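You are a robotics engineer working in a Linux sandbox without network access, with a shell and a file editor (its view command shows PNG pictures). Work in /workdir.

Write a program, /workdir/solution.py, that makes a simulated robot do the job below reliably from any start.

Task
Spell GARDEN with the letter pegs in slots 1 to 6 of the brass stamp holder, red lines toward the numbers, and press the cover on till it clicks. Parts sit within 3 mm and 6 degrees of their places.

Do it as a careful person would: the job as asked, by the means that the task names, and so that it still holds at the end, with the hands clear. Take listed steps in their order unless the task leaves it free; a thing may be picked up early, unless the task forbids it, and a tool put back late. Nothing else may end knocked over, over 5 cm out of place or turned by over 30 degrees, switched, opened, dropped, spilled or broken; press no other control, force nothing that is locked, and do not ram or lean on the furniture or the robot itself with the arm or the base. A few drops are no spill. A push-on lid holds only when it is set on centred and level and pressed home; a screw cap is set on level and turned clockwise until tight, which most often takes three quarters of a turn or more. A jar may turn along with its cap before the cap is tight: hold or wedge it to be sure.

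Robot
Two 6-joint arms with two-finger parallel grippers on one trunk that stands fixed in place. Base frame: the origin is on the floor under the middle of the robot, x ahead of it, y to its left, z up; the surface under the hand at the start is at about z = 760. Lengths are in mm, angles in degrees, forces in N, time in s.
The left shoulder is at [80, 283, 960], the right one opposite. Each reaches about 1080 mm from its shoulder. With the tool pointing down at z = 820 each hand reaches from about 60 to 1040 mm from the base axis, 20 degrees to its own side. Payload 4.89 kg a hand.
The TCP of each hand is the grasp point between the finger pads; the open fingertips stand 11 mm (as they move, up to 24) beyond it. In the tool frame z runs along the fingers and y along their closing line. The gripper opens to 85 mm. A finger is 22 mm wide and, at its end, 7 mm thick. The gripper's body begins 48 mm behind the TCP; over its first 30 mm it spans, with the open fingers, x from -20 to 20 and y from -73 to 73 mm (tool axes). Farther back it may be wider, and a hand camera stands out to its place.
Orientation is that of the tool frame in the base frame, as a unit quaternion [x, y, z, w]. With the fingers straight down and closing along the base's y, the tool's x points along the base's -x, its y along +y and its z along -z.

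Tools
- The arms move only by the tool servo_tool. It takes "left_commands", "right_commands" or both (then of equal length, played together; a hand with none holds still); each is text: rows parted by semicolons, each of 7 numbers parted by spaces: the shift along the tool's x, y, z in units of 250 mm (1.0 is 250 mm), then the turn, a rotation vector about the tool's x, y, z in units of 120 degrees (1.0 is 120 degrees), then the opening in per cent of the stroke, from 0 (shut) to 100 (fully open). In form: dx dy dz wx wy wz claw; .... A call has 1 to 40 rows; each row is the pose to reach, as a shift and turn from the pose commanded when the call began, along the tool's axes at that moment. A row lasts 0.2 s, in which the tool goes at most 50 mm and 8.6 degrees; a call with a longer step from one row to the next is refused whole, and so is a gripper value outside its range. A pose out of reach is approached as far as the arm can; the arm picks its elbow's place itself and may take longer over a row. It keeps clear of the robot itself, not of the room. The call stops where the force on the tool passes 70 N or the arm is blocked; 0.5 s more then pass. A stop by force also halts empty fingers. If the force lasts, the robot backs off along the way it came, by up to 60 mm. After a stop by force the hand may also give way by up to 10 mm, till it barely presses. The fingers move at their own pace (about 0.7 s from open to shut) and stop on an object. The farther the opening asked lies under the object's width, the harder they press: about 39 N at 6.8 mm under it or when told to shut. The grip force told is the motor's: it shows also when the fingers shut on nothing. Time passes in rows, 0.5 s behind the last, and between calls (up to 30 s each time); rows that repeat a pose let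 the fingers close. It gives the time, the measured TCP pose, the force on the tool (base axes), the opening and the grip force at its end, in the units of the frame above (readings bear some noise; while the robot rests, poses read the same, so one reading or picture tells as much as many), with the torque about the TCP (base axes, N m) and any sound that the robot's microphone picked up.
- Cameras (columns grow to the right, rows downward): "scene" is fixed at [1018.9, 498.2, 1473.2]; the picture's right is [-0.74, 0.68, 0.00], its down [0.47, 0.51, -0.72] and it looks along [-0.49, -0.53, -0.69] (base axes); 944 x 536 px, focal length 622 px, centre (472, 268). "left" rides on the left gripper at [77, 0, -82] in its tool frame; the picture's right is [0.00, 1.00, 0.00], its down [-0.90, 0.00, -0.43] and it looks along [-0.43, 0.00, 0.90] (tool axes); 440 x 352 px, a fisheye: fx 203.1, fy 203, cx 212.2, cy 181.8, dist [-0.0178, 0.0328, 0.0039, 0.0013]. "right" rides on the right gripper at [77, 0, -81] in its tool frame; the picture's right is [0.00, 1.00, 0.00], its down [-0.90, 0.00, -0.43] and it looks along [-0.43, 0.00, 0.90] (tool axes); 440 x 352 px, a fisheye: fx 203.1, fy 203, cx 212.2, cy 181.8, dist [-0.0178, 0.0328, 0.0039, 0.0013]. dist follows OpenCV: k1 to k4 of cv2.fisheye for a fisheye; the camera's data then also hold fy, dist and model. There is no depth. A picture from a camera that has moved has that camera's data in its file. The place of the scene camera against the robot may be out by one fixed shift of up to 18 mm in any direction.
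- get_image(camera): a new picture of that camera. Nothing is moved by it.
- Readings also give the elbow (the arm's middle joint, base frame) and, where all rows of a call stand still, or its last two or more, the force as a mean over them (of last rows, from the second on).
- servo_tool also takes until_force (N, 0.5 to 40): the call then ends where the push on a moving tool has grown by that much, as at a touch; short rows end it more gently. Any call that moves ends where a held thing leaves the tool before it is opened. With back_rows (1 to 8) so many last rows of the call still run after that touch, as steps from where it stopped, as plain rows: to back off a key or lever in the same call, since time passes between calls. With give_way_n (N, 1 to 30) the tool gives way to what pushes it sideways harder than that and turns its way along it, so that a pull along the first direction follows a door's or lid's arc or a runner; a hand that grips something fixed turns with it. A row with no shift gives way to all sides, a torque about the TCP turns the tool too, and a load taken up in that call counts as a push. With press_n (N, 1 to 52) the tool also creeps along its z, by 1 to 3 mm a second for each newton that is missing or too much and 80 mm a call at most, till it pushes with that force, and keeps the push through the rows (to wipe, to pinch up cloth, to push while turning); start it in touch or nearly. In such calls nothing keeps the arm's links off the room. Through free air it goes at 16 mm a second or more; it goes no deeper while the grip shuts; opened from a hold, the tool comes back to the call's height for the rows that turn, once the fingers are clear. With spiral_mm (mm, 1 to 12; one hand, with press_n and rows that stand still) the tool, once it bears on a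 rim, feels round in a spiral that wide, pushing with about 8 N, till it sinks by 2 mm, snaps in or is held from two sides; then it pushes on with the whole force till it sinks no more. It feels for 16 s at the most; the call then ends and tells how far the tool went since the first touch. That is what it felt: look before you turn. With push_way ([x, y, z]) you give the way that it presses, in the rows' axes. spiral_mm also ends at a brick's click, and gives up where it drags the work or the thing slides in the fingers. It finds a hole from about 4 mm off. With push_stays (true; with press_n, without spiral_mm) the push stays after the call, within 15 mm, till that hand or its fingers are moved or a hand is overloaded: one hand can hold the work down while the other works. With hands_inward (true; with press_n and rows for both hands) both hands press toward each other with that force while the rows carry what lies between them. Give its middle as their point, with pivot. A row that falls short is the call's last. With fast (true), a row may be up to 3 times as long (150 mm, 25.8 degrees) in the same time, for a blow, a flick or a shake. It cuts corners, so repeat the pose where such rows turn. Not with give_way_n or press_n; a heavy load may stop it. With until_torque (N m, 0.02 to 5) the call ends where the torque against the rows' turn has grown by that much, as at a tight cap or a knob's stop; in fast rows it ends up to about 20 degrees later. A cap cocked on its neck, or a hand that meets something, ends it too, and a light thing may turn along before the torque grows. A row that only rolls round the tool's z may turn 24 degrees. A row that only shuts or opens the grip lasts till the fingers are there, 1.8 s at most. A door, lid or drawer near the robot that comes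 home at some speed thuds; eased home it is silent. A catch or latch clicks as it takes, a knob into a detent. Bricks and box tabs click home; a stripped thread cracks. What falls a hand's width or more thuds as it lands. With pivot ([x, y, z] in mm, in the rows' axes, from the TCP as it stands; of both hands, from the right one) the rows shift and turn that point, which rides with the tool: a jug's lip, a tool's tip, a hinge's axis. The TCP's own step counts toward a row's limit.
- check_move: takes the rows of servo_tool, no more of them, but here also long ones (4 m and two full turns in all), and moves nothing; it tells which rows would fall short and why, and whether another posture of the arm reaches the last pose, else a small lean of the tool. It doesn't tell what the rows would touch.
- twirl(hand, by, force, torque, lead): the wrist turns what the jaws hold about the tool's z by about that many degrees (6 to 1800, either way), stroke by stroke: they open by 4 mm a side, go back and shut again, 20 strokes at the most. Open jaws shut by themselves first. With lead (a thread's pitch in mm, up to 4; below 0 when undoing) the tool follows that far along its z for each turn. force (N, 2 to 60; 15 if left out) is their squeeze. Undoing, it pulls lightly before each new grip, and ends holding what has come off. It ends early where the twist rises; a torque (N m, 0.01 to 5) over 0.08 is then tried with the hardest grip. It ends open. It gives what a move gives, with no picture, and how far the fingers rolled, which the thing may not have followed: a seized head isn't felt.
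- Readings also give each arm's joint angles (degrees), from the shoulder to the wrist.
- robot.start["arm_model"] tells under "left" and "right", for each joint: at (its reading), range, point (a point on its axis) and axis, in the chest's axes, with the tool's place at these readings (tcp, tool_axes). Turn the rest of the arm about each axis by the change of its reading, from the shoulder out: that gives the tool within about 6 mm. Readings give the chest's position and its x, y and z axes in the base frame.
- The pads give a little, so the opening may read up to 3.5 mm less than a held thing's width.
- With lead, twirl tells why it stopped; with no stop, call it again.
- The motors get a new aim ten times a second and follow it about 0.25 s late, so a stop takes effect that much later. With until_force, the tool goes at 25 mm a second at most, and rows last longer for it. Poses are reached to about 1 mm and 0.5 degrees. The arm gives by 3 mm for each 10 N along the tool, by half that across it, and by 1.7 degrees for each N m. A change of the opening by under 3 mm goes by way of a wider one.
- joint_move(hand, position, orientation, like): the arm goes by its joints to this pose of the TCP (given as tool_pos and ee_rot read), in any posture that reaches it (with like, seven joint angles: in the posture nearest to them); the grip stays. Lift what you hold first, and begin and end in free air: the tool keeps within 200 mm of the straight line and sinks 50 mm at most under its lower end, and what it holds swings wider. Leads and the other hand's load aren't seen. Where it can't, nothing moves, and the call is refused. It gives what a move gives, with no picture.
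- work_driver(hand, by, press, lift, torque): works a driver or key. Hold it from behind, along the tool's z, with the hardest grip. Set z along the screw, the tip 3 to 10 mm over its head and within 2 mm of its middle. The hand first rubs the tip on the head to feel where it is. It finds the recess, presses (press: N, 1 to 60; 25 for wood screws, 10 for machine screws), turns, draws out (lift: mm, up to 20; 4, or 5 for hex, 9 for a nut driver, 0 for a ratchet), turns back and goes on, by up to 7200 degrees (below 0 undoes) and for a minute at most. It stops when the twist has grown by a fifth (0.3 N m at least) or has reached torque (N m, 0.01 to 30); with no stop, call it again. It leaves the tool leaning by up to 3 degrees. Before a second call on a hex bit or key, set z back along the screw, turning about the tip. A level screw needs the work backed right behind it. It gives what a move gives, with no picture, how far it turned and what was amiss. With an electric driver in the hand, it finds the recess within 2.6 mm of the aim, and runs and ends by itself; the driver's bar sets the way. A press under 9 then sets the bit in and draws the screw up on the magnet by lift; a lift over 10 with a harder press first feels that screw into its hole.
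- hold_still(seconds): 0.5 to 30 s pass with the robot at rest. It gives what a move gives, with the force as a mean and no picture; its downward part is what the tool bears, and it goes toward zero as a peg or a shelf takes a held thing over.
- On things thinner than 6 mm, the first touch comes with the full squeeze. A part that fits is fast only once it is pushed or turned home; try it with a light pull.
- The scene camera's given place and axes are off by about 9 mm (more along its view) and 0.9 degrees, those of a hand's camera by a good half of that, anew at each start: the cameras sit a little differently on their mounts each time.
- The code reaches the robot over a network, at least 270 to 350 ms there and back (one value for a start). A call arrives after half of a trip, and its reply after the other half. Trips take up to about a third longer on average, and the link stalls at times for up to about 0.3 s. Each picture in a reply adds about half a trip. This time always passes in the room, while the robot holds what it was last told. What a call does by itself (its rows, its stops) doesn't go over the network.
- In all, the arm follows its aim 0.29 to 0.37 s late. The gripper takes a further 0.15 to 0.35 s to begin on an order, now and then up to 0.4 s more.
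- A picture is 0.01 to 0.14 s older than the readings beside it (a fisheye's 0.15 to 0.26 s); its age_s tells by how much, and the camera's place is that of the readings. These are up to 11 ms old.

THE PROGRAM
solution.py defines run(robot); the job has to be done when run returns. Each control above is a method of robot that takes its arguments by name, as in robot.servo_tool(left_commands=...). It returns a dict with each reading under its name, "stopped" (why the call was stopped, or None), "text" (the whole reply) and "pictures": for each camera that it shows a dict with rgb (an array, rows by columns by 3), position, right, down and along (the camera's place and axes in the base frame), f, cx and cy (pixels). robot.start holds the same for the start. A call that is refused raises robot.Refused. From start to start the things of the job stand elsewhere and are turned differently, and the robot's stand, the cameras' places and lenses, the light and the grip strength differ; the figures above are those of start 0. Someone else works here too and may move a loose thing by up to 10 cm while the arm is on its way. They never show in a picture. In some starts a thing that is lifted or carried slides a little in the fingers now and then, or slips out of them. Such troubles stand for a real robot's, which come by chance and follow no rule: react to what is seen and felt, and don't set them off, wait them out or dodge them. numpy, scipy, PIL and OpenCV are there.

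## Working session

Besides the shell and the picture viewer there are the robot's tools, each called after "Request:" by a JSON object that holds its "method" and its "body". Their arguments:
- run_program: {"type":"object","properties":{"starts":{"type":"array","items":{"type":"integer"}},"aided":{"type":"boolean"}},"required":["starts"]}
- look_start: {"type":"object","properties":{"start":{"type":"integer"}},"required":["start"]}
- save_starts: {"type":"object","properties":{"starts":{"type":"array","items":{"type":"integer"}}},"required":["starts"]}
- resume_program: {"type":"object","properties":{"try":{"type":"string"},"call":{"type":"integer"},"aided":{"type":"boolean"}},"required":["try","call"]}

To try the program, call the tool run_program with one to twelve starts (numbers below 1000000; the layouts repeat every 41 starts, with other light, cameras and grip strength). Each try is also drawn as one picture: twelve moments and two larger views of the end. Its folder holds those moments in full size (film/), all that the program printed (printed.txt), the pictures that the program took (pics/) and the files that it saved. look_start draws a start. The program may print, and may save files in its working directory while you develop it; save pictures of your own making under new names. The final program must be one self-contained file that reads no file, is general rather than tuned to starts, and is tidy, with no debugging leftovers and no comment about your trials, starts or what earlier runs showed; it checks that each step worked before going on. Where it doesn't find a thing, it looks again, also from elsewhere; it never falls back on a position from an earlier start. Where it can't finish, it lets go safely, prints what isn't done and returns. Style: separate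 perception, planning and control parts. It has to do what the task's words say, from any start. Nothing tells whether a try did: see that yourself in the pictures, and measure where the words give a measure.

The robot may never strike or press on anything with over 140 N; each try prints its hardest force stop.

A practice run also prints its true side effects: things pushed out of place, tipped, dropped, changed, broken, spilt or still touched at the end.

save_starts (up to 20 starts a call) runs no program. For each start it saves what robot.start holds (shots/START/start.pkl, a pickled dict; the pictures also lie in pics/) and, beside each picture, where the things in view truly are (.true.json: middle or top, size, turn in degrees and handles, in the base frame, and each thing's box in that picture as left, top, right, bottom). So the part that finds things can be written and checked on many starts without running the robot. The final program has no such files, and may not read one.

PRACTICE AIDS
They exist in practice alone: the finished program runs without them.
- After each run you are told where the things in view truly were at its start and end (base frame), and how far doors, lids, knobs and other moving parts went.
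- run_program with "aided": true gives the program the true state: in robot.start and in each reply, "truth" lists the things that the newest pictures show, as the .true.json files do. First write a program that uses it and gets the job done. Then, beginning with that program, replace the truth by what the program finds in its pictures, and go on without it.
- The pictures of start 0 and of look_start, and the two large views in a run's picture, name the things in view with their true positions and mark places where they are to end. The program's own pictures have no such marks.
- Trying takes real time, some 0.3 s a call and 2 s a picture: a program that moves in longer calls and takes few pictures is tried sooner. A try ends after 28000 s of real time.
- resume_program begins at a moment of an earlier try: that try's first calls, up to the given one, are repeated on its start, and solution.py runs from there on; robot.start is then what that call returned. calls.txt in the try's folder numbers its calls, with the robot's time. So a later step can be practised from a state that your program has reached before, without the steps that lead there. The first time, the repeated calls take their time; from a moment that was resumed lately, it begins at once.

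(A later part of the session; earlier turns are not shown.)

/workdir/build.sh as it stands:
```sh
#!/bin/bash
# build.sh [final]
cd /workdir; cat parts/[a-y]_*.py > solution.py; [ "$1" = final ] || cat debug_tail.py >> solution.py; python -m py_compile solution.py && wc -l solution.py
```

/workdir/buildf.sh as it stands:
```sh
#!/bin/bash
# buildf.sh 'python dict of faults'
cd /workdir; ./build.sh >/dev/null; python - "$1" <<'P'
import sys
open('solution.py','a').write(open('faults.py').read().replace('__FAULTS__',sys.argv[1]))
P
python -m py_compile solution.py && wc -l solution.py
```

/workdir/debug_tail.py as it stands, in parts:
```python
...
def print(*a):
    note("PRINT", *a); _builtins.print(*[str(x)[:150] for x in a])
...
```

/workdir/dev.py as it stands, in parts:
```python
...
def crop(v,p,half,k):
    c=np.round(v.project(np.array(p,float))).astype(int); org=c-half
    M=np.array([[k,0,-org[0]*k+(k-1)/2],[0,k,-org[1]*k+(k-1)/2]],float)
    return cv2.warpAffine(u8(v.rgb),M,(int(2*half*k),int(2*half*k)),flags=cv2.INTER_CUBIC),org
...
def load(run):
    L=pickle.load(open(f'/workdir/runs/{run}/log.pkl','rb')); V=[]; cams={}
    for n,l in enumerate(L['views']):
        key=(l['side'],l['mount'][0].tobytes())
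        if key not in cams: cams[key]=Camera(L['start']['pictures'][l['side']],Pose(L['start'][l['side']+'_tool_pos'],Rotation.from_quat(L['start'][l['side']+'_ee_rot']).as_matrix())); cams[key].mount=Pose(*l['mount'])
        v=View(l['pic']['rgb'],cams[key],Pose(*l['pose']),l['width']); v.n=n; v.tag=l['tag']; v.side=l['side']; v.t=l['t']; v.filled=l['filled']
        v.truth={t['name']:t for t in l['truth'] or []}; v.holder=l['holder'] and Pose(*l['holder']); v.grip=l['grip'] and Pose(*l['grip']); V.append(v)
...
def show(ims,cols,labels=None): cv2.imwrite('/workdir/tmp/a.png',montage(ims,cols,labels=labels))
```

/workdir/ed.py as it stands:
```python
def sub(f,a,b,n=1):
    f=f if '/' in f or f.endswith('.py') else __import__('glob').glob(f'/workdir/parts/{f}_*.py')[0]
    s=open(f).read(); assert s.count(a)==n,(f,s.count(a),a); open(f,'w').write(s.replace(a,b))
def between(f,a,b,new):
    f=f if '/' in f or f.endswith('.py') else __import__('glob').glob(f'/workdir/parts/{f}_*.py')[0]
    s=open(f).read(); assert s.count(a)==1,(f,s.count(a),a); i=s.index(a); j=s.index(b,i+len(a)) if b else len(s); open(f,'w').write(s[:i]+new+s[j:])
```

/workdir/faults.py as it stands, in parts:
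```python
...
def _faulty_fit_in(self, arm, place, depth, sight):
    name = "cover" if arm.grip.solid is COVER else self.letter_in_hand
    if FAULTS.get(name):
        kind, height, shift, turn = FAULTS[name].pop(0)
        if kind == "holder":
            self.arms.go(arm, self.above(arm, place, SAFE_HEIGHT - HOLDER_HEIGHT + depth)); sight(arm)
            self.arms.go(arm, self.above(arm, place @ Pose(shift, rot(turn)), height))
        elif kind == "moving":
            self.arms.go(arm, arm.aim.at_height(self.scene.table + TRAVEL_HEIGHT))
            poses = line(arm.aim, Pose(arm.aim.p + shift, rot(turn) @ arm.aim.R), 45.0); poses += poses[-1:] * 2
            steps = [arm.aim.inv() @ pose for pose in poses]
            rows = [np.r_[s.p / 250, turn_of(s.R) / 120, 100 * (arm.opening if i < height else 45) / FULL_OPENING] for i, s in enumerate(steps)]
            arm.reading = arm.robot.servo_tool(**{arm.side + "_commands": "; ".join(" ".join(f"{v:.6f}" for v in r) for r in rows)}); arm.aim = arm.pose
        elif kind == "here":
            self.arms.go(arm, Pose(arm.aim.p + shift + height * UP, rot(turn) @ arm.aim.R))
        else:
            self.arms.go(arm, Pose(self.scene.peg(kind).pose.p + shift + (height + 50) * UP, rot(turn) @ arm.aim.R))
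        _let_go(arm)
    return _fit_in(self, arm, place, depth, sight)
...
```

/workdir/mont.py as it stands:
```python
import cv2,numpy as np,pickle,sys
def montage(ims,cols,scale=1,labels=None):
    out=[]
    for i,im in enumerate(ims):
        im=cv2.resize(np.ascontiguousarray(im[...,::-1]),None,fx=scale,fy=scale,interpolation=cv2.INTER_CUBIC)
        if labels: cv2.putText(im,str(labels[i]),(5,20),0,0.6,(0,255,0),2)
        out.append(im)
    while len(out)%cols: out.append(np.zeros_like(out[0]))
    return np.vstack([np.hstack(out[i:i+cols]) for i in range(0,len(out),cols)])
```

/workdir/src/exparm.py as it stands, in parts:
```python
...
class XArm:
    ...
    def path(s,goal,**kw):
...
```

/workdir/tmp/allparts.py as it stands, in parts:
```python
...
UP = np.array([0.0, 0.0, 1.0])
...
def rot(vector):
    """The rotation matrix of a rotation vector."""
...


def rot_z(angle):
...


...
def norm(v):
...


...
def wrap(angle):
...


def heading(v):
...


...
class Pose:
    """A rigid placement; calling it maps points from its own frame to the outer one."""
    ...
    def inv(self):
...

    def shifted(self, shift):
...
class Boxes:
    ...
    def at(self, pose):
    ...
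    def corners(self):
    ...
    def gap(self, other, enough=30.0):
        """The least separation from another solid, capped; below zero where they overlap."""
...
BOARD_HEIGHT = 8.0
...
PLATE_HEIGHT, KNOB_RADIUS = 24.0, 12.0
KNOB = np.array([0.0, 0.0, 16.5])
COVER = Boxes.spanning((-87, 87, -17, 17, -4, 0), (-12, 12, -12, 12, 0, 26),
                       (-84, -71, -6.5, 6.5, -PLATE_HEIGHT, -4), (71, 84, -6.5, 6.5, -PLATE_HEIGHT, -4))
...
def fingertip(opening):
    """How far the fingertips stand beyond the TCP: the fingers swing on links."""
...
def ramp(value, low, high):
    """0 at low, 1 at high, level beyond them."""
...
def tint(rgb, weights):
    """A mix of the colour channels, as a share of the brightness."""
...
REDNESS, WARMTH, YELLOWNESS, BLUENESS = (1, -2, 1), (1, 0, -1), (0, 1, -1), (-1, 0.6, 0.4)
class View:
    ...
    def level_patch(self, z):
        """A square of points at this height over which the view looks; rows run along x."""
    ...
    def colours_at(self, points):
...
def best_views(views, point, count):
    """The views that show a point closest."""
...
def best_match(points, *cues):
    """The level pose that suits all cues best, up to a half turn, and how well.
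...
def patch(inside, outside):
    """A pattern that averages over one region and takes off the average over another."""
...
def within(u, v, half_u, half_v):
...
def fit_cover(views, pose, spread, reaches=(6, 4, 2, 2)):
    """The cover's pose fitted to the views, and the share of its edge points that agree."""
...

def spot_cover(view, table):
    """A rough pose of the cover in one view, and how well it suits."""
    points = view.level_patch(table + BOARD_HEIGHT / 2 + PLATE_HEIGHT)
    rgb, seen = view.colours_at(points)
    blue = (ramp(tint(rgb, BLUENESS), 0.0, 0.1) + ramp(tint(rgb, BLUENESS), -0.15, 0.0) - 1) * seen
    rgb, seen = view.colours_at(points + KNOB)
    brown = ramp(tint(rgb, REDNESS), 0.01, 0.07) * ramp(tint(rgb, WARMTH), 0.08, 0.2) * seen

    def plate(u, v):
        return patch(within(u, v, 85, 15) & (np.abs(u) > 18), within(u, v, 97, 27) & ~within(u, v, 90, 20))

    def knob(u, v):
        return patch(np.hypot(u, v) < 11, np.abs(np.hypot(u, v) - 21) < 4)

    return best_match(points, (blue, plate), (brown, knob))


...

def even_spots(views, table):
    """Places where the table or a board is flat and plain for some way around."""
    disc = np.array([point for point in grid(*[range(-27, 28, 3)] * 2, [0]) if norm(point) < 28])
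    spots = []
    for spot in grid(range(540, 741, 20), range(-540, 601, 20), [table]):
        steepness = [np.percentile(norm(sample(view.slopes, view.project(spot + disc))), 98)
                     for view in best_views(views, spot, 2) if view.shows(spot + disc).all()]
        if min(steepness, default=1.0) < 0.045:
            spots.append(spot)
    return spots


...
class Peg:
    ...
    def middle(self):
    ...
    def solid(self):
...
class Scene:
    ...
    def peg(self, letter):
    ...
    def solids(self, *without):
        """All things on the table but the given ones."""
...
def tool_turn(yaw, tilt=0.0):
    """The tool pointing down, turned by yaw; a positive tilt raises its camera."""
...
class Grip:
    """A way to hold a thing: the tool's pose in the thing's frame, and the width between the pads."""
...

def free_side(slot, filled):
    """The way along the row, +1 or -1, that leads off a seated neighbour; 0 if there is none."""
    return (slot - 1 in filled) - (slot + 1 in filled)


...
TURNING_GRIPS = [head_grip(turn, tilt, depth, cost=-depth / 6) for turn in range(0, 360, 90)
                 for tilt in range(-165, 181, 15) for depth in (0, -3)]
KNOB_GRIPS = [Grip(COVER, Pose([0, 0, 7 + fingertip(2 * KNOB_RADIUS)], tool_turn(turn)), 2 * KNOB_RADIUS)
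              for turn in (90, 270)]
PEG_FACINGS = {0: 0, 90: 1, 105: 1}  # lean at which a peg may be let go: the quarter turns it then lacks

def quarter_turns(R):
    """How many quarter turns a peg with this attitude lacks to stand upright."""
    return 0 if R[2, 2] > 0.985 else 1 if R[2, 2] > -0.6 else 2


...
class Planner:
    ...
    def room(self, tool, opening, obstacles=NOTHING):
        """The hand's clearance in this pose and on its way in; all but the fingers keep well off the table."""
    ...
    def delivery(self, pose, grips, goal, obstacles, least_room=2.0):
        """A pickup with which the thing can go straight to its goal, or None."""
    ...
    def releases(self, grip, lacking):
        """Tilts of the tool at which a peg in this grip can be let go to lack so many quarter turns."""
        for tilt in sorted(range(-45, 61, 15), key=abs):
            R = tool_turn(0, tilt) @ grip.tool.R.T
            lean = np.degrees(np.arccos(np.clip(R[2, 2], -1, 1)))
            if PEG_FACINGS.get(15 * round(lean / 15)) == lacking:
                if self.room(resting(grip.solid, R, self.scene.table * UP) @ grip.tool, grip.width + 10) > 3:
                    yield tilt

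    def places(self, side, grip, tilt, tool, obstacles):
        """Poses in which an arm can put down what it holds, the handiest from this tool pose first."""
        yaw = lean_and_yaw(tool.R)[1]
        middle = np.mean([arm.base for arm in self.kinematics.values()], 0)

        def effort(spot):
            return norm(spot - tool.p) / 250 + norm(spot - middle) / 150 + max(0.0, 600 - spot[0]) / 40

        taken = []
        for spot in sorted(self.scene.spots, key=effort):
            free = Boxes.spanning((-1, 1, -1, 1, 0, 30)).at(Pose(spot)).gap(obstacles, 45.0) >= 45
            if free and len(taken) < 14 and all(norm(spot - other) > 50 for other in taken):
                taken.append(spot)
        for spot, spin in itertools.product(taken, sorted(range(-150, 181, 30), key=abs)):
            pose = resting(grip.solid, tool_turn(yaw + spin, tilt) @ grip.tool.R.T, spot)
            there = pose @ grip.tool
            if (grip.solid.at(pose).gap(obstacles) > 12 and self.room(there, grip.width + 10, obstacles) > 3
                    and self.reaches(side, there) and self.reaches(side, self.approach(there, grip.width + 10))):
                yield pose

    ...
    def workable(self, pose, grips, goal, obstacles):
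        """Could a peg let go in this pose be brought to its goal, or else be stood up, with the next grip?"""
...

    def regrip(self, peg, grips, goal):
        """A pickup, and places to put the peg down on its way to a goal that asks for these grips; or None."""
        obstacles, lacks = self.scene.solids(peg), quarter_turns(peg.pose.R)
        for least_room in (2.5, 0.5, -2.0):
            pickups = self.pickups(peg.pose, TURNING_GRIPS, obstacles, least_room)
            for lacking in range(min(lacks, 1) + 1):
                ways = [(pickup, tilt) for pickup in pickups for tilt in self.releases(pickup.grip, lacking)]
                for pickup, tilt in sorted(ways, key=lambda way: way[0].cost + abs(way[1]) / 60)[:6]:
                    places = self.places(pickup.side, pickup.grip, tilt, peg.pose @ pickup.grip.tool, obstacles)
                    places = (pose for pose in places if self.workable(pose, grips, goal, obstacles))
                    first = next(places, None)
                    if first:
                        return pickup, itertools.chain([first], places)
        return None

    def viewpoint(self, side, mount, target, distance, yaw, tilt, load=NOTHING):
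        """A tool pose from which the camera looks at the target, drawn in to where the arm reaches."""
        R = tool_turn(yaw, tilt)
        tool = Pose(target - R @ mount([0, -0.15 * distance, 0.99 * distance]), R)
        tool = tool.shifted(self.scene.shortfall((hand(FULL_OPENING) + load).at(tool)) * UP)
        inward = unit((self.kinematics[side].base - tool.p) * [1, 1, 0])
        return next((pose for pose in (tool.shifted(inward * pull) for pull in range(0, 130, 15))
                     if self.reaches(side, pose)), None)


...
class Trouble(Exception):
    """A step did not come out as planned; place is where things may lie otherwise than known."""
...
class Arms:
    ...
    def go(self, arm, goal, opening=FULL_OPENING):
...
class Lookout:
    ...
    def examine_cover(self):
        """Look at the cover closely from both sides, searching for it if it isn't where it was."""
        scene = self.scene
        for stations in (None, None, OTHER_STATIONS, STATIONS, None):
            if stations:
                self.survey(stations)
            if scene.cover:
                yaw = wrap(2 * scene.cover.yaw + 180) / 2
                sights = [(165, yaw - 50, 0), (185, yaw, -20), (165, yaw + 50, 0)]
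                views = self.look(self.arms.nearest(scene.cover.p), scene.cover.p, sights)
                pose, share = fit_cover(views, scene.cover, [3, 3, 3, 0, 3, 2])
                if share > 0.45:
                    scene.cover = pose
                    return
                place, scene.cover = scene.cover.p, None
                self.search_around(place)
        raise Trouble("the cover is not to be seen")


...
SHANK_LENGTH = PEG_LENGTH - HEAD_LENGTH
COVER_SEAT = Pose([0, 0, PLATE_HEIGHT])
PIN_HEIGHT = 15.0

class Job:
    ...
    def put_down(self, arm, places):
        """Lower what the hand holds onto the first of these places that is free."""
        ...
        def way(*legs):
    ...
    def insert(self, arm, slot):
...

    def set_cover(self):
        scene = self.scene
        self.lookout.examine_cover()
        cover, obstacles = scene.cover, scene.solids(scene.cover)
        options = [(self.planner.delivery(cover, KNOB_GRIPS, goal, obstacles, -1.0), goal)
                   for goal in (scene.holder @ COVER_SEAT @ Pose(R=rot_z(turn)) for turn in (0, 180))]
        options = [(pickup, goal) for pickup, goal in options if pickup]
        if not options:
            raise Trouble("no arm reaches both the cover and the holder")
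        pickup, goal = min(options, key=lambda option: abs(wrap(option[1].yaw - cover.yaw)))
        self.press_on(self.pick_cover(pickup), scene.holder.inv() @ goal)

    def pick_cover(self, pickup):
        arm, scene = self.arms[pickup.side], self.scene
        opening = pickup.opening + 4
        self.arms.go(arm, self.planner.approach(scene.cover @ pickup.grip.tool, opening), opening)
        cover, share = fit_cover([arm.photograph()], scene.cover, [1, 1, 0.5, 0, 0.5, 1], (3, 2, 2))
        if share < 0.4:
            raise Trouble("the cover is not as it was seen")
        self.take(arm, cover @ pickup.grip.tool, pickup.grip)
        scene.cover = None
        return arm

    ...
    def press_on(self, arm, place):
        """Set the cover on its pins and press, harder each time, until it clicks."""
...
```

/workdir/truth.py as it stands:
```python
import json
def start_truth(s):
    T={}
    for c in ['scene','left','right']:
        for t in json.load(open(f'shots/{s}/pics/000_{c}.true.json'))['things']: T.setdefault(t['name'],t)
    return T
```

View /workdir/tmp/a.png

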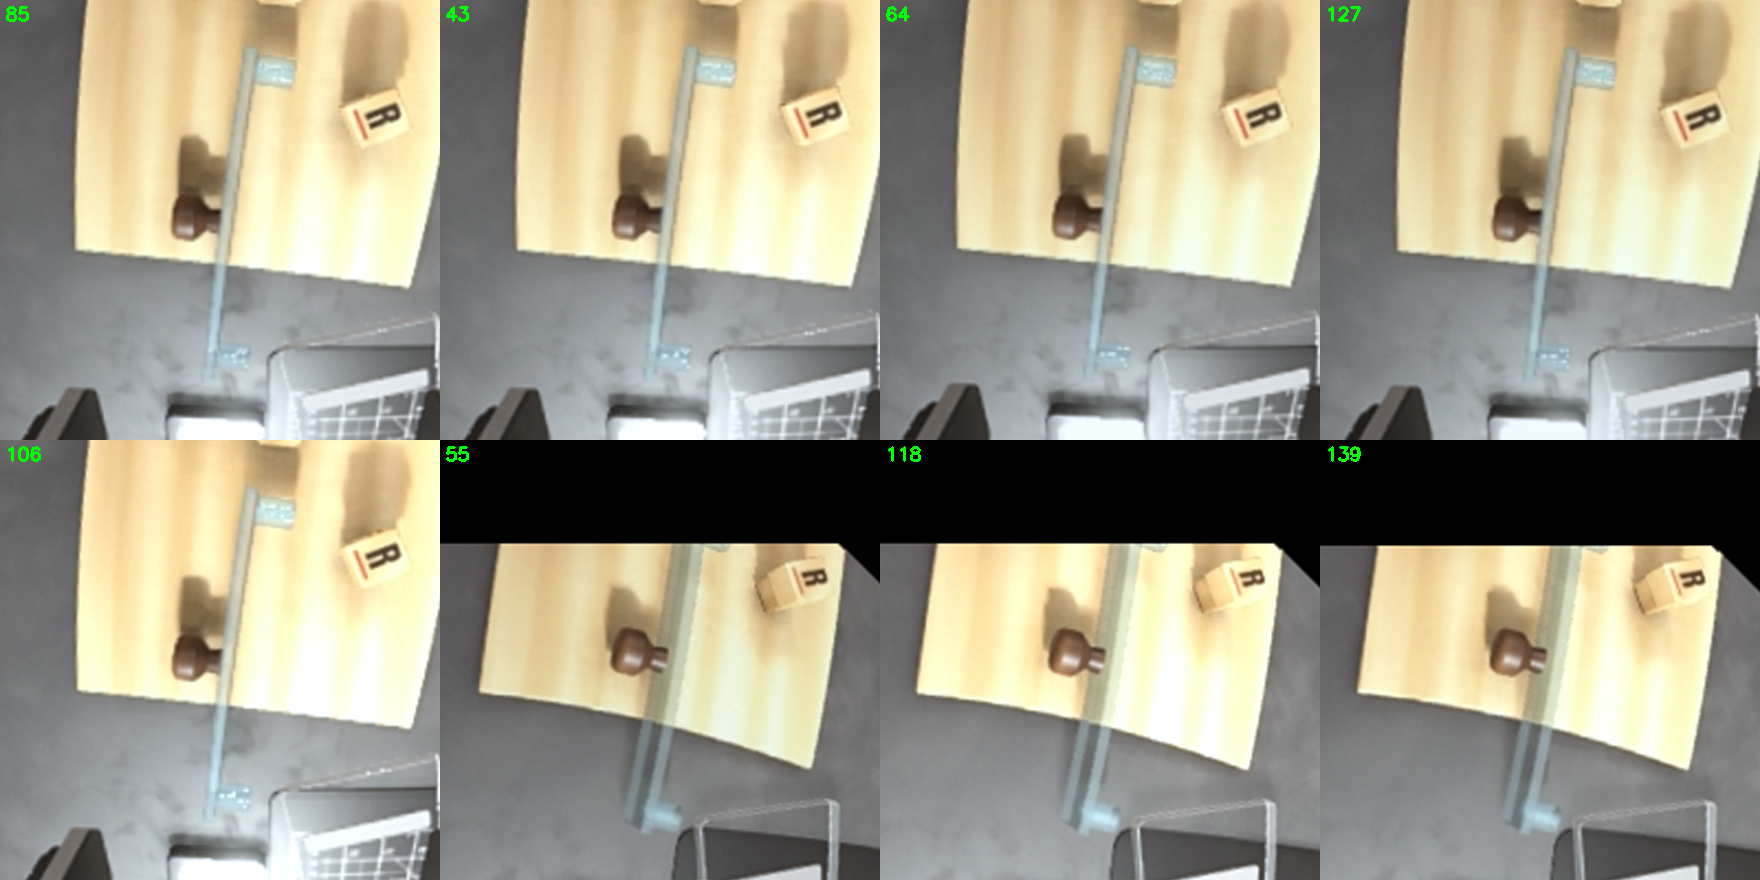

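```bash
cd /workdir && python - <<'E'
from ed import *
between('d','def spot_cover','def even_spots','''def refine_cover(views, pose):
    """Like fit_cover, for a cover that may lie rolled about its length; on its feet it has no roll."""
    pose, share = fit_cover(views, pose, [4, 4, 4, 12, 3, 2], (6, 6, 4, 2, 2))
    roll = heading(pose.R[2, [2, 1]])
    return (pose, share) if abs(roll) > 9 else fit_cover(views, pose @ Pose(R=rot([-roll, 0, 0])), [3, 3, 3, 0, 3, 2])


def spot_cover(view, table, roll):
    """A rough pose of the cover in one view, on its feet or rolled onto a side, and how well it suits."""
    attitude = Pose(R=rot([roll, 0, 0]))
    _, knob_aside, knob_above = attitude(KNOB)
    points = view.level_patch(table + BOARD_HEIGHT / 2 - COVER.at(attitude).corners[..., 2].min())
    rgb, seen = view.colours_at(points)
    blue = (ramp(tint(rgb, BLUENESS), 0.0, 0.1) + ramp(tint(rgb, BLUENESS), -0.15, 0.0) - 1) * seen
    rgb, seen = view.colours_at(points + knob_above * UP)
    brown = ramp(tint(rgb, REDNESS), 0.01, 0.07) * ramp(tint(rgb, WARMTH), 0.08, 0.2) * seen

    def plate(u, v):
        inside = within(u, v, 85, 4 if roll else 15) & (np.abs(u) > 18)
        return patch(inside, within(u, v, 97, 27) & ~within(u, v, 90, 20))

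    def knob(u, v):
        away = np.hypot(u, v - knob_aside)
        return patch(away < 11, np.abs(away - 21) < 4)

    pose, score = best_match(points, (blue, plate), (brown, knob))
    return pose @ attitude, score


def find_cover(views, table):
    """The cover's pose, if the views show it."""
    best, found = 0.3, None
    for view, roll in itertools.product(views, (0, 90, -90)):
        pose, score = spot_cover(view, table, roll)
        if score > best:
            pose = fit_cover([view], pose, [8, 8, 3, 0, 0, 3])[0]
            pose, share = refine_cover(best_views(views, pose.p, 3) or [view], pose)
            if share * score > best and -15 < COVER.at(pose).corners[..., 2].min() - table < 40:
                best, found = share * score, pose
    return found


''')
E
cat > t24.py <<'E'
from dev import *
runs=[r.split('/')[-1] for p in sys.argv[1:] for r in sorted(glob.glob(f'runs/{p}*')) if os.path.exists(r+'/log.pkl')]
for run in runs:
    V=load(run); groups=[]
    for v in V:
        kind='first' if 'first_survey/overviews' in v.tag else 'around' if 'search_around' in v.tag else 'survey' if '/survey/' in v.tag else 'exam' if 'examine_cover/look' in v.tag else None
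        if not kind: continue
        if groups and groups[-1][0]==kind and (groups[-1][1][-1].n==v.n-1 or kind=='first') and len(groups[-1][1])<11: groups[-1][1].append(v)
        else: groups.append((kind,[v]))
    for kind,W in groups[:11]:
        T=[v.truth['clear cover'] for v in W if 'clear cover' in v.truth]
        if not T: continue
        t=T[-1]; out=[]
        if kind=='exam':
            if found is None: continue
            pose,share=refine_cover(W,found); print('     exam',pose.p,pose.R[:,2],'%.2f'%share,'roll %.1f'%heading(fit_cover(W,found,[4,4,4,12,3,2],(6,6,4,2,2))[0].R[2,[2,1]])); continue
        found=find_cover(W,760)
        for v,roll in itertools.product(W,(0,90,-90)):
            pose,score=spot_cover(v,760,roll)
            if score>.3:
                pose=fit_cover([v],pose,[8,8,3,0,0,3])[0]; pose,share=refine_cover(best_views(W,pose.p,3) or [v],pose)
                ok=norm(pose.p-t['centre'])<8 and abs(np.degrees(np.arccos(pose.R[2,2]))-t['tilt'])<10
                out.append((ok,share*score,roll,score,share,-15<COVER.at(pose).corners[...,2].min()-760<40))
        g=lambda k:max((o[1:5] for o in out if o[0]==k and o[5]),default=None)
        print(run,kind,W[0].n,t['centre'],t['tilt'],'| good',g(True) and np.array(g(True)),'bad',g(False) and np.array(g(False)))
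E
python t24.py 015 013
```

```text
015_start26 first 6 [652.0, -296.0, 793.0] 0 | good [0.68 0.   0.94 0.72] bad [ 0.38 90.    0.67  0.57]
     exam [ 652.85 -295.1   790.91] [-0.  0.  1.] 0.97 roll 0.0
015_start26 around 31 [653.0, -294.0, 793.0] 0 | good [0.8  0.   0.97 0.83] bad [  0.4  -90.     0.88   0.45]
     exam [ 652.73 -293.76  791.19] [-0.  0.  1.] 0.99 roll -0.1
015_start26 around 38 [653.0, -241.0, 789.0] 3 | good [0.87 0.   0.99 0.88] bad [  0.2  -90.     0.88   0.23]
     exam [ 653.54 -240.86  786.69] [-0.01  0.05  1.  ] 0.95 roll 1.2
015_start26 around 45 [651.0, -335.0, 789.0] 3 | good [0.86 0.   0.93 0.92] bad [ 0.38 90.    0.82  0.46]
     exam [ 651.97 -334.42  787.59] [-0.   -0.05  1.  ] 0.92 roll -1.9
015_start26 around 53 [643.0, -90.0, 806.0] 0 | good [0.67 0.   0.84 0.8 ] bad [ 0.38 90.    1.    0.38]
     exam [642.55 -89.61 803.74] [ 0. -0.  1.] 0.93 roll 0.4
015_start26 around 61 [638.0, -97.0, 813.0] 6 | good [0.69 0.   0.87 0.8 ] bad [  0.25 -90.     0.79   0.32]
015_start29 first 6 [698.0, -319.0, 789.0] 3 | good [0.64 0.   0.85 0.75] bad [ 0.33 90.    0.6   0.55]
     exam [ 697.92 -317.8   787.23] [ 0.04 -0.02  1.  ] 0.87 roll 0.2
015_start29 around 25 [696.0, -317.0, 789.0] 3 | good [0.65 0.   0.82 0.79] bad [ 0.34 90.    0.7   0.49]
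     exam [ 696.31 -316.5   787.12] [ 0.04 -0.02  1.  ] 0.89 roll 1.2
015_start29 around 32 [682.0, -264.0, 785.0] 90 | good [  0.63 -90.     0.68   0.92] bad None
015_start29 survey 35 [682.0, -264.0, 785.0] 90 | good [  0.49 -90.     0.63   0.77] bad [0.22 0.   0.33 0.67]
015_start29 survey 46 [682.0, -264.0, 785.0] 90 | good [  0.59 -90.     0.63   0.93] bad [0.2  0.   0.45 0.45]
015_start29 survey 57 [682.0, -264.0, 785.0] 90 | good [  0.48 -90.     0.62   0.78] bad [  0.22 -90.     0.36   0.61]
015_start29 survey 68 [682.0, -264.0, 785.0] 90 | good [  0.57 -90.     0.62   0.91] bad [0.21 0.   0.43 0.5 ]
015_start29 survey 79 [682.0, -264.0, 785.0] 90 | good [  0.5  -90.     0.61   0.83] bad [0.22 0.   0.33 0.67]
015_start29 survey 90 [682.0, -264.0, 785.0] 90 | good [  0.56 -90.     0.63   0.9 ] bad [0.22 0.   0.44 0.49]
013_start0 first 6 [713.0, -245.0, 793.0] 0 | good [0.9 0.  1.  0.9] bad [  0.25 -90.     0.65   0.38]
     exam [ 712.66 -245.24  790.96] [0. 0. 1.] 0.95 roll 0.1
013_start13 first 6 [651.0, -237.0, 789.0] 3 | good [0.55 0.   0.81 0.67] bad [  0.42 -90.     0.88   0.48]
     exam [ 650.42 -236.38  788.13] [ 0.02 -0.04  1.  ] 0.91 roll -0.6
013_start36 first 6 [521.0, -84.0, 785.0] 0 | good [0.89 0.   0.97 0.92] bad [  0.39 -90.     0.83   0.47]
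013_start36 around 46 [521.0, -84.0, 785.0] 0 | good [0.97 0.   0.99 0.98] bad [  0.34 -90.     0.75   0.45]
     exam [521.18 -84.62 783.39] [0. 0. 1.] 0.98 roll -0.0
```

```bash
cd /workdir && python - <<'E'
from ed import *
between('f','KNOB_GRIPS = [','PEG_FACINGS','''KNOB_GRIPS = [knob_grip(turn, 0, 9.5) for turn in (90, 270)]
TILTED_KNOB_GRIPS = [knob_grip(turn, tilt, 6) for turn in (90, 270) for tilt in range(-60, 61, 15)]
''')
sub('f','''def free_side(''','''def knob_grip(turn, tilt, depth):
    """A grip on the cover's knob, with the fingertips depth beyond its middle."""
    R, width = tool_turn(turn, tilt), 2 * KNOB_RADIUS
    return Grip(COVER, Pose(KNOB + R[:, 2] * (depth - fingertip(width)), R), width)


def free_side(''')
sub('f','PEG_FACINGS = {0: 0, 90: 1, 105: 1}  # lean at which a peg may be let go: the quarter turns it then lacks','RELEASE_LEANS = {0: 0, 90: 1, 105: 1}  # lean at which a thing may be let go: the quarter turns it then lacks')
sub('f','PEG_FACINGS.get','RELEASE_LEANS.get')
sub('f','at which a peg in this grip can','at which a thing in this grip can')
sub('f','"""How many quarter turns a peg with','"""How many quarter turns a thing with')
sub('f','''            there = pose @ grip.tool
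            if (grip.solid.at(pose).gap(obstacles) > 12 and self.room(there, grip.width + 10, obstacles) > 3
                    and self.reaches''','''            there, solid = pose @ grip.tool, grip.solid.at(pose)
            if (np.abs(solid.corners[..., 0] - 640).max() < 120 and solid.gap(obstacles) > 12
                    and self.room(there, grip.width + 10, obstacles) > 3
                    and self.reaches''')
between('f','    def regrip(self','    def viewpoint','''    def relay(self, pose, pickups, lacking, obstacles, suits):
        """One of these pickups, and places that suit to put the thing down from it; None if there is none."""
        ways = [(pickup, tilt) for pickup in pickups for tilt in self.releases(pickup.grip, lacking)]
        for pickup, tilt in sorted(ways, key=lambda way: way[0].cost + abs(way[1]) / 60)[:6]:
            places = filter(suits, self.places(pickup.side, pickup.grip, tilt, pose @ pickup.grip.tool, obstacles))
            first = next(places, None)
            if first:
                return pickup, itertools.chain([first], places)
        return None

    def regrip(self, peg, grips, goal):
        """A relay that brings a peg nearer to a goal that asks for these grips."""
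        obstacles = self.scene.solids(peg)
        for least_room in (2.5, 0.5, -2.0):
            pickups = self.pickups(peg.pose, TURNING_GRIPS, obstacles, least_room)
            for lacking in range(min(quarter_turns(peg.pose.R), 1) + 1):
                plan = self.relay(peg.pose, pickups, lacking, obstacles,
                                  lambda pose: self.workable(pose, grips, goal, obstacles))
                if plan:
                    return plan
        return None

    def cover_delivery(self, cover):
        """A pickup with which a cover in this pose can go straight on, and its place on the holder; or None."""
        holder, obstacles = self.scene.holder, self.scene.solids(self.scene.cover)
        turns = sorted((0, 180), key=lambda turn: abs(wrap(holder.yaw + turn - cover.yaw)))
        for place in (Pose(PLATE_HEIGHT * UP, rot_z(turn)) for turn in turns if cover.R[2, 2] > 0.95):
            pickup = self.delivery(cover, KNOB_GRIPS, holder @ place, obstacles, -1.0)
            if pickup:
                return pickup, place
        return None

    def cover_relay(self):
        """A relay that stands the cover on its feet where it can be put on from."""
        cover, obstacles = self.scene.cover, self.scene.solids(self.scene.cover)
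        return self.relay(cover, self.pickups(cover, TILTED_KNOB_GRIPS, obstacles, -1.0), 0, obstacles,
                          self.cover_delivery)

''')
between('h','    def set_cover','    def pick_cover','''    def set_cover(self):
        for _ in range(3):
            self.lookout.examine_cover()
            plan = self.planner.cover_delivery(self.scene.cover)
            if plan:
                self.press_on(self.pick_cover(plan[0]), plan[1])
                return
            plan = self.planner.cover_relay()
            if not plan:
                raise Trouble("the cover lies where no hand can take it")
            self.put_down(self.pick_cover(plan[0]), plan[1])
        raise Trouble("the cover does not come to stand")

''')
sub('h','COVER_SEAT = Pose([0, 0, PLATE_HEIGHT])\n','')
sub('h','''                pose, share = fit_cover(views, scene.cover, [3, 3, 3, 0, 3, 2])
                if share > 0.45:''','''                starts = filter(None, (scene.cover, find_cover(views, scene.table)))
                pose, share = max((refine_cover(views, start) for start in starts), key=lambda fitted: fitted[1])
                if share > 0.55:''')
E
./buildf.sh '{"only_cover":7,"cover":[("here",40,[0,0,0],[0,0,0]),("moving",1,[0,170,0],[0,0,20]),("side",50,[0,0,0],[-50,0,0]),("side",50,[0,0,0],[50,0,0])]}'
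python - <<'E'
import sys; sys.path.insert(0,'/workdir')
from ed import *
sub('faults.py','''        elif kind == "here":''','''        elif kind == "side":
            cover = arm.aim @ arm.grip.tool.inv()
            self.arms.go(arm, arm.aim.shifted(height * UP)); self.arms.go(arm, (cover @ Pose(R=rot(np.array(turn) * .8))).shifted(height * UP) @ arm.grip.tool)
        elif kind == "here":''')
E
./buildf.sh '{"only_cover":7,"cover":[("moving",1,[0,170,0],[0,0,20]),("side",40,[0,0,0],[-50,0,0]),("side",40,[0,0,0],[50,0,0])]}'
```

```text
1996 solution.py
1999 solution.py
```

Request:
{"method": "run_program", "body": {"starts": [29,34], "aided": true}}

```text
start 29: the program ran to its end; ended at 765 s after 314 calls; force stops 0; side effects: none; picture: runs/016_start29/film.png
truly, at the start (base frame, mm): stamp holder middle [668.0, 4.0, 777.0], turned -78.0 degrees; letter g peg middle [533.0, 228.0, 786.0], turned -126.0 degrees; letter a peg middle [539.0, 107.0, 778.0], turned -59.0 degrees; letter r peg middle [627.0, -191.0, 786.0], turned 24.0 degrees; letter d peg middle [596.0, 331.0, 786.0], turned 49.0 degrees; letter e peg middle [569.0, 295.0, 786.0], turned -150.0 degrees; letter n peg middle [528.0, -279.0, 786.0], turned 41.0 degrees; clear cover middle [698.0, -319.0, 789.0], turned 153.0 degrees; letter t peg middle [627.0, 302.0, 786.0], turned -11.0 degrees; letter s peg middle [686.0, 263.0, 786.0], turned 170.0 degrees; first letter board middle [629.0, 270.0, 764.0], turned -95.0 degrees; letter b peg middle [559.0, -235.0, 786.0], turned 86.0 degrees; second letter board middle [614.0, -241.0, 764.0], turned -97.0 degrees; square acrylic block middle [802.0, -172.0, 770.0], turned -77.0 degrees; long lettering stamp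 middle [802.0, -172.0, 764.0], turned 103.0 degrees; ink pad lid middle [864.0, -278.0, 766.0], turned -4.0 degrees
truly, at the end (base frame, mm): stamp holder middle [668.0, 4.0, 777.0], turned -78.0 degrees; letter g peg middle [533.0, 228.0, 786.0], turned -126.0 degrees; letter a peg middle [539.0, 107.0, 778.0], turned -59.0 degrees; letter r peg middle [595.0, -199.0, 778.0], turned 14.0 degrees; letter d peg middle [596.0, 331.0, 786.0], turned 49.0 degrees; letter e peg middle [569.0, 295.0, 786.0], turned -150.0 degrees; letter n peg middle [528.0, -279.0, 786.0], turned 41.0 degrees; clear cover middle [709.0, -289.0, 782.0], turned 57.0 degrees; letter t peg middle [627.0, 302.0, 786.0], turned -11.0 degrees; letter b peg middle [559.0, -235.0, 786.0], turned 86.0 degrees; first letter board middle [629.0, 270.0, 764.0], turned -95.0 degrees; white tag middle [790.0, -610.0, 760.0], turned -96.0 degrees; second letter board middle [614.0, -241.0, 764.0], turned -97.0 degrees; letter s peg middle [686.0, 263.0, 786.0], turned 170.0 degrees; heat tool switch middle [910.0, -621.0, 820.0], slid to 0.0 (shut 0.0, open 12.0)
truly, parts that move: heat tool switch slides from 0 (shut) to 12 (open) mm: 0 at the start, 0 to 0 on the way, 0 at the end
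set_cover: the right hand lost what it held (on purpose)
set_cover: the right hand lost what it held (on purpose)
set_cover: the cover is not to be seen
set_cover: the cover is not to be seen
set_cover: the cover is not to be seen
set_cover: the cover lies where no hand can take it
set_cover: the cover lies where no hand can take it
Not done: G is not in slot 1; A is not in slot 2; R is not in slot 3; D is not in slot 4; E is not in slot 5; N is not in slot 6; the cover is not on

start 34: the program ran to its end; ended at 455 s after 179 calls; force stops 0; side effects: none; picture: runs/016_start34/film.png
truly, at the start (base frame, mm): stamp holder middle [675.0, 147.0, 777.0], turned -83.0 degrees; letter g peg middle [578.0, 276.0, 786.0], turned 108.0 degrees; letter a peg middle [589.0, 344.0, 786.0], turned 131.0 degrees; letter r peg middle [575.0, 6.0, 786.0], turned -97.0 degrees; letter d peg middle [729.0, 457.0, 786.0], turned -160.0 degrees; letter e peg middle [656.0, 287.0, 786.0], turned -179.0 degrees; letter n peg middle [728.0, -118.0, 786.0], turned 146.0 degrees; clear cover middle [568.0, -203.0, 789.0], turned 123.0 degrees; letter b peg middle [575.0, -90.0, 786.0], turned 93.0 degrees; letter t peg middle [626.0, 402.0, 786.0], turned -10.0 degrees; letter s peg middle [687.0, 364.0, 786.0], turned 171.0 degrees; second letter board middle [630.0, -90.0, 764.0], turned -90.0 degrees; first letter board middle [629.0, 370.0, 764.0], turned -94.0 degrees; square acrylic block middle [802.0, -21.0, 770.0], turned -77.0 degrees; long lettering stamp middle [802.0, -21.0, 764.0], turned 103.0 degrees; ink pad lid middle [864.0, -128.0, 766.0], turned -4.0 degrees
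truly, at the end (base frame, mm): stamp holder middle [675.0, 147.0, 777.0], turned -83.0 degrees; letter g peg middle [578.0, 276.0, 786.0], turned 108.0 degrees; letter a peg middle [589.0, 344.0, 786.0], turned 131.0 degrees; letter r peg middle [575.0, 6.0, 786.0], turned -97.0 degrees; letter d peg middle [729.0, 457.0, 786.0], turned -160.0 degrees; letter e peg middle [656.0, 287.0, 786.0], turned -179.0 degrees; letter n peg middle [728.0, -118.0, 786.0], turned 147.0 degrees; clear cover middle [678.0, 148.0, 805.0], turned 96.0 degrees; letter t peg middle [626.0, 402.0, 786.0], turned -10.0 degrees; first letter board middle [629.0, 370.0, 764.0], turned -94.0 degrees; letter s peg middle [687.0, 364.0, 786.0], turned 171.0 degrees; white tag middle [790.0, -460.0, 760.0], turned -96.0 degrees; heat tool switch middle [910.0, -471.0, 820.0], slid to 0.0 (shut 0.0, open 12.0)
truly, parts that move: heat tool switch slides from 0 (shut) to 12 (open) mm: 0 at the start, 0 to 0 on the way, 0 at the end
set_cover: the right hand lost what it held (on purpose)
set_cover: the right hand lost what it held (on purpose)
set_cover: the right hand lost what it held (on purpose)
Not done: G is not in slot 1; A is not in slot 2; R is not in slot 3; D is not in slot 4; E is not in slot 5; N is not in slot 6
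```

```bash
cd /workdir && for s in 34 29; do echo == $s; grep -E "FAULT|TRUE (clear|stamp)|> (examine_cover|pick_cover|put_down)|< find_cover|PRINT" runs/016_start$s/notes.txt | sed -E 's/ +/ /g' | cut -c1-120 | head -42; done; cat > t28.py <<'E'
from dev import *
V=load('016_start29'); t=[v for v in V if 'clear cover' in v.truth][-1].truth['clear cover']; W=[v for v in V if v.truth.get('clear cover')==t]
c=np.array(t['centre']); print(t,W[0].n)
B=best_views(W[:20],c,8); show([crop(v,c,100,2)[0] for v in B],4,[v.n for v in B])
E
python t28.py
```

```text
== 34
 157.2 < find_cover <[ 568.45 -203.1 787.57] yaw 123.5 z[ 0.03 -0.04 1. ]> cpu 7.1
 157.2 > examine_cover []
 182.9 < find_cover <[ 568.37 -202.97 788.03] yaw 123.6 z[ 0.03 -0.04 1. ]> cpu 2.3
 182.9 > pick_cover [Pickup(right w24 open 36 cost 2.0 <[ 0. 0. 31.13] yaw -90.0 z[ 0. 0. -1.]>)]
 203.2 TRUE clear cover [569.0, -203.0, 853.0] yaw 123.0 tilt 3 [823.0, 883.0]
 205.4 TRUE clear cover [551.0, -146.0, 784.0] yaw 129.0 tilt 40 [754.0, 814.0]
 205.4 FAULT: letting go at [567.3 -34.7 881.3]
 207.0 PRINT set_cover: the right hand lost what it held (on purpose)
 217.4 < find_cover <[ 552.11 -145.42 782.69] yaw 129.1 z[-0.47 -0.38 0.79]> cpu 2.9
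 217.4 > examine_cover []
 233.8 < find_cover <[ 551.8 -145.46 783.12] yaw 129.1 z[-0.49 -0.4 0.77]> cpu 2.8
 233.8 > pick_cover [Pickup(right w24 open 36 cost 2.1 <[-0. -9.07 32.2 ] yaw -90.0 z[ 0. 0.5 -0.87]>)]
 252.4 > put_down [right]
 257.7 TRUE clear cover [556.0, -150.0, 852.0] yaw -122.0 tilt 39 [816.0, 888.0]
 262.9 TRUE clear cover [590.0, -163.0, 851.0] yaw 35.0 tilt 17 [803.0, 900.0]
 265.8 TRUE clear cover [598.0, -160.0, 845.0] yaw 69.0 tilt 1 [819.0, 871.0]
 269.5 TRUE clear cover [602.0, -161.0, 793.0] yaw 64.0 tilt 0 [768.0, 818.0]
 271.6 TRUE clear cover [602.0, -161.0, 789.0] yaw 64.0 tilt 3 [760.0, 819.0]
 273.3 > examine_cover []
 291.8 < find_cover <[ 602.28 -161.07 787.71] yaw 64.6 z[-0.02 -0.04 1. ]> cpu 2.4
 291.8 > pick_cover [Pickup(right w24 open 36 cost 2.1 <[ 0. 0. 31.13] yaw -90.0 z[ 0. 0. -1.]>)]
 309.8 TRUE clear cover [603.0, -162.0, 830.0] yaw 64.0 tilt 3 [800.0, 860.0]
 313.5 TRUE clear cover [600.0, -159.0, 829.0] yaw 65.0 tilt 39 [795.0, 864.0]
 313.5 FAULT: letting go at [ 582.8 -152.2 851.3]
 315.7 TRUE clear cover [601.0, -157.0, 789.0] yaw 67.0 tilt 3 [760.0, 819.0]
 315.7 PRINT set_cover: the right hand lost what it held (on purpose)
 329.1 < find_cover <[ 601.62 -157.49 787.23] yaw 67.0 z[-0.02 -0.05 1. ]> cpu 2.7
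 329.1 > examine_cover []
 345.3 < find_cover <[ 601.8 -157.32 787.48] yaw 66.7 z[-0.02 -0.04 1. ]> cpu 2.4
 345.3 > pick_cover [Pickup(right w24 open 36 cost 2.1 <[ 0. 0. 31.13] yaw -90.0 z[ 0. 0. -1.]>)]
 363.9 TRUE clear cover [601.0, -156.0, 829.0] yaw 67.0 tilt 3 [799.0, 859.0]
 367.6 TRUE clear cover [603.0, -156.0, 827.0] yaw 67.0 tilt 39 [793.0, 862.0]
 367.6 FAULT: letting go at [ 619.7 -164.5 850.5]
 369.2 TRUE clear cover [601.0, -156.0, 789.0] yaw 64.0 tilt 4 [759.0, 820.0]
 369.2 PRINT set_cover: the right hand lost what it held (on purpose)
 374.5 TRUE clear cover [602.0, -157.0, 789.0] yaw 64.0 tilt 3 [760.0, 819.0]
 382.5 < find_cover <[ 602.22 -156.85 787.35] yaw 64.0 z[-0.02 -0.05 1. ]> cpu 2.6
 382.5 > examine_cover []
 398.8 < find_cover <[ 602.08 -156.91 787.8 ] yaw 64.0 z[-0.02 -0.04 1. ]> cpu 2.4
 398.8 > pick_cover [Pickup(right w24 open 36 cost 2.1 <[ 0. 0. 31.13] yaw -90.0 z[ 0. 0. -1.]>)]
 418.3 TRUE clear cover [677.0, 102.0, 862.0] yaw 93.0 tilt 0 [837.0, 887.0]
 424.2 TRUE clear cover [686.0, 96.0, 893.0] yaw -77.0 tilt 0 [868.0, 918.0]
== 29
 181.0 < find_cover <[ 697.63 -318.16 788.41] yaw 153.0 z[ 0.05 -0.03 1. ]> cpu 8.1
 181.0 > examine_cover []
 208.0 < find_cover <[ 697.95 -318.1 786.9 ] yaw 153.2 z[ 0.05 -0.02 1. ]> cpu 2.6
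 208.0 > pick_cover [Pickup(right w24 open 36 cost 2.3 <[ 0. 0. 31.13] yaw 90.0 z[ 0. 0. -1.]>)]
 222.4 TRUE clear cover [698.0, -319.0, 853.0] yaw 153.0 tilt 3 [823.0, 883.0]
 224.6 TRUE clear cover [677.0, -256.0, 784.0] yaw 166.0 tilt 103 [762.0, 807.0]
 224.6 FAULT: letting go at [ 698.8 -148.4 882.4]
 226.2 PRINT set_cover: the right hand lost what it held (on purpose)
 234.8 < find_cover <[ 677.91 -254.56 784.07] yaw 166.3 z[-0.23 -0.94 -0.26]> cpu 2.3
 234.8 > examine_cover []
 250.3 < find_cover <[ 677.86 -254.36 784.63] yaw 165.9 z[-0.24 -0.96 -0.16]> cpu 2.5
 250.3 > pick_cover [Pickup(right w24 open 36 cost 3.1 <[ -0. -15.7 25.57] yaw 90.0 z[ 0. 0.87 -0.5 ]>)]
 265.8 > put_down [right]
 271.0 TRUE clear cover [686.0, -256.0, 859.0] yaw 82.0 tilt 52 [780.0, 938.0]
 274.3 TRUE clear cover [680.0, -259.0, 845.0] yaw 46.0 tilt 4 [819.0, 871.0]
 278.1 TRUE clear cover [680.0, -260.0, 793.0] yaw 46.0 tilt 6 [766.0, 820.0]
 280.3 TRUE clear cover [682.0, -261.0, 789.0] yaw 47.0 tilt 3 [760.0, 819.0]
 282.3 > examine_cover []
 296.8 < find_cover <[ 681.69 -261.5 787.05] yaw 47.1 z[0.03 0.03 1. ]> cpu 2.4
 296.8 > pick_cover [Pickup(right w24 open 36 cost 2.3 <[ 0. 0. 31.13] yaw 90.0 z[ 0. 0. -1.]>)]
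 311.6 TRUE clear cover [682.0, -261.0, 830.0] yaw 47.0 tilt 3 [801.0, 860.0]
 315.2 TRUE clear cover [681.0, -261.0, 830.0] yaw 47.0 tilt 39 [795.0, 864.0]
 315.2 FAULT: letting go at [ 668.2 -247.1 851.4]
 316.7 TRUE clear cover [709.0, -289.0, 782.0] yaw 57.0 tilt 124 [754.0, 810.0]
 316.7 PRINT set_cover: the right hand lost what it held (on purpose)
 326.0 < find_cover None cpu 2.3
 326.0 > examine_cover []
 372.2 < find_cover None cpu 8.7
 427.4 < find_cover None cpu 7.6
 427.4 PRINT set_cover: the cover is not to be seen
 427.4 > examine_cover []
 484.9 < find_cover None cpu 8.3
 538.2 < find_cover None cpu 8.3
 538.2 PRINT set_cover: the cover is not to be seen
 538.2 > examine_cover []
 597.0 < find_cover None cpu 8.8
 650.6 < find_cover None cpu 8.5
 650.6 PRINT set_cover: the cover is not to be seen
 650.6 > examine_cover []
 710.7 < find_cover <[ 703.7 -293.53 782.45] yaw 57.0 z[ 0.67 -0.44 -0.6 ]> cpu 9.0
 741.5 < find_cover None cpu 2.7
 741.5 PRINT set_cover: the cover lies where no hand can take it
{'name': 'clear cover', 'centre': [709.0, -289.0, 782.0], 'size': [174.0, 34.0, 50.0], 'yaw': 57.0, 'tilt': 124, 'foot_top_z': [754.0, 810.0]} 54
```

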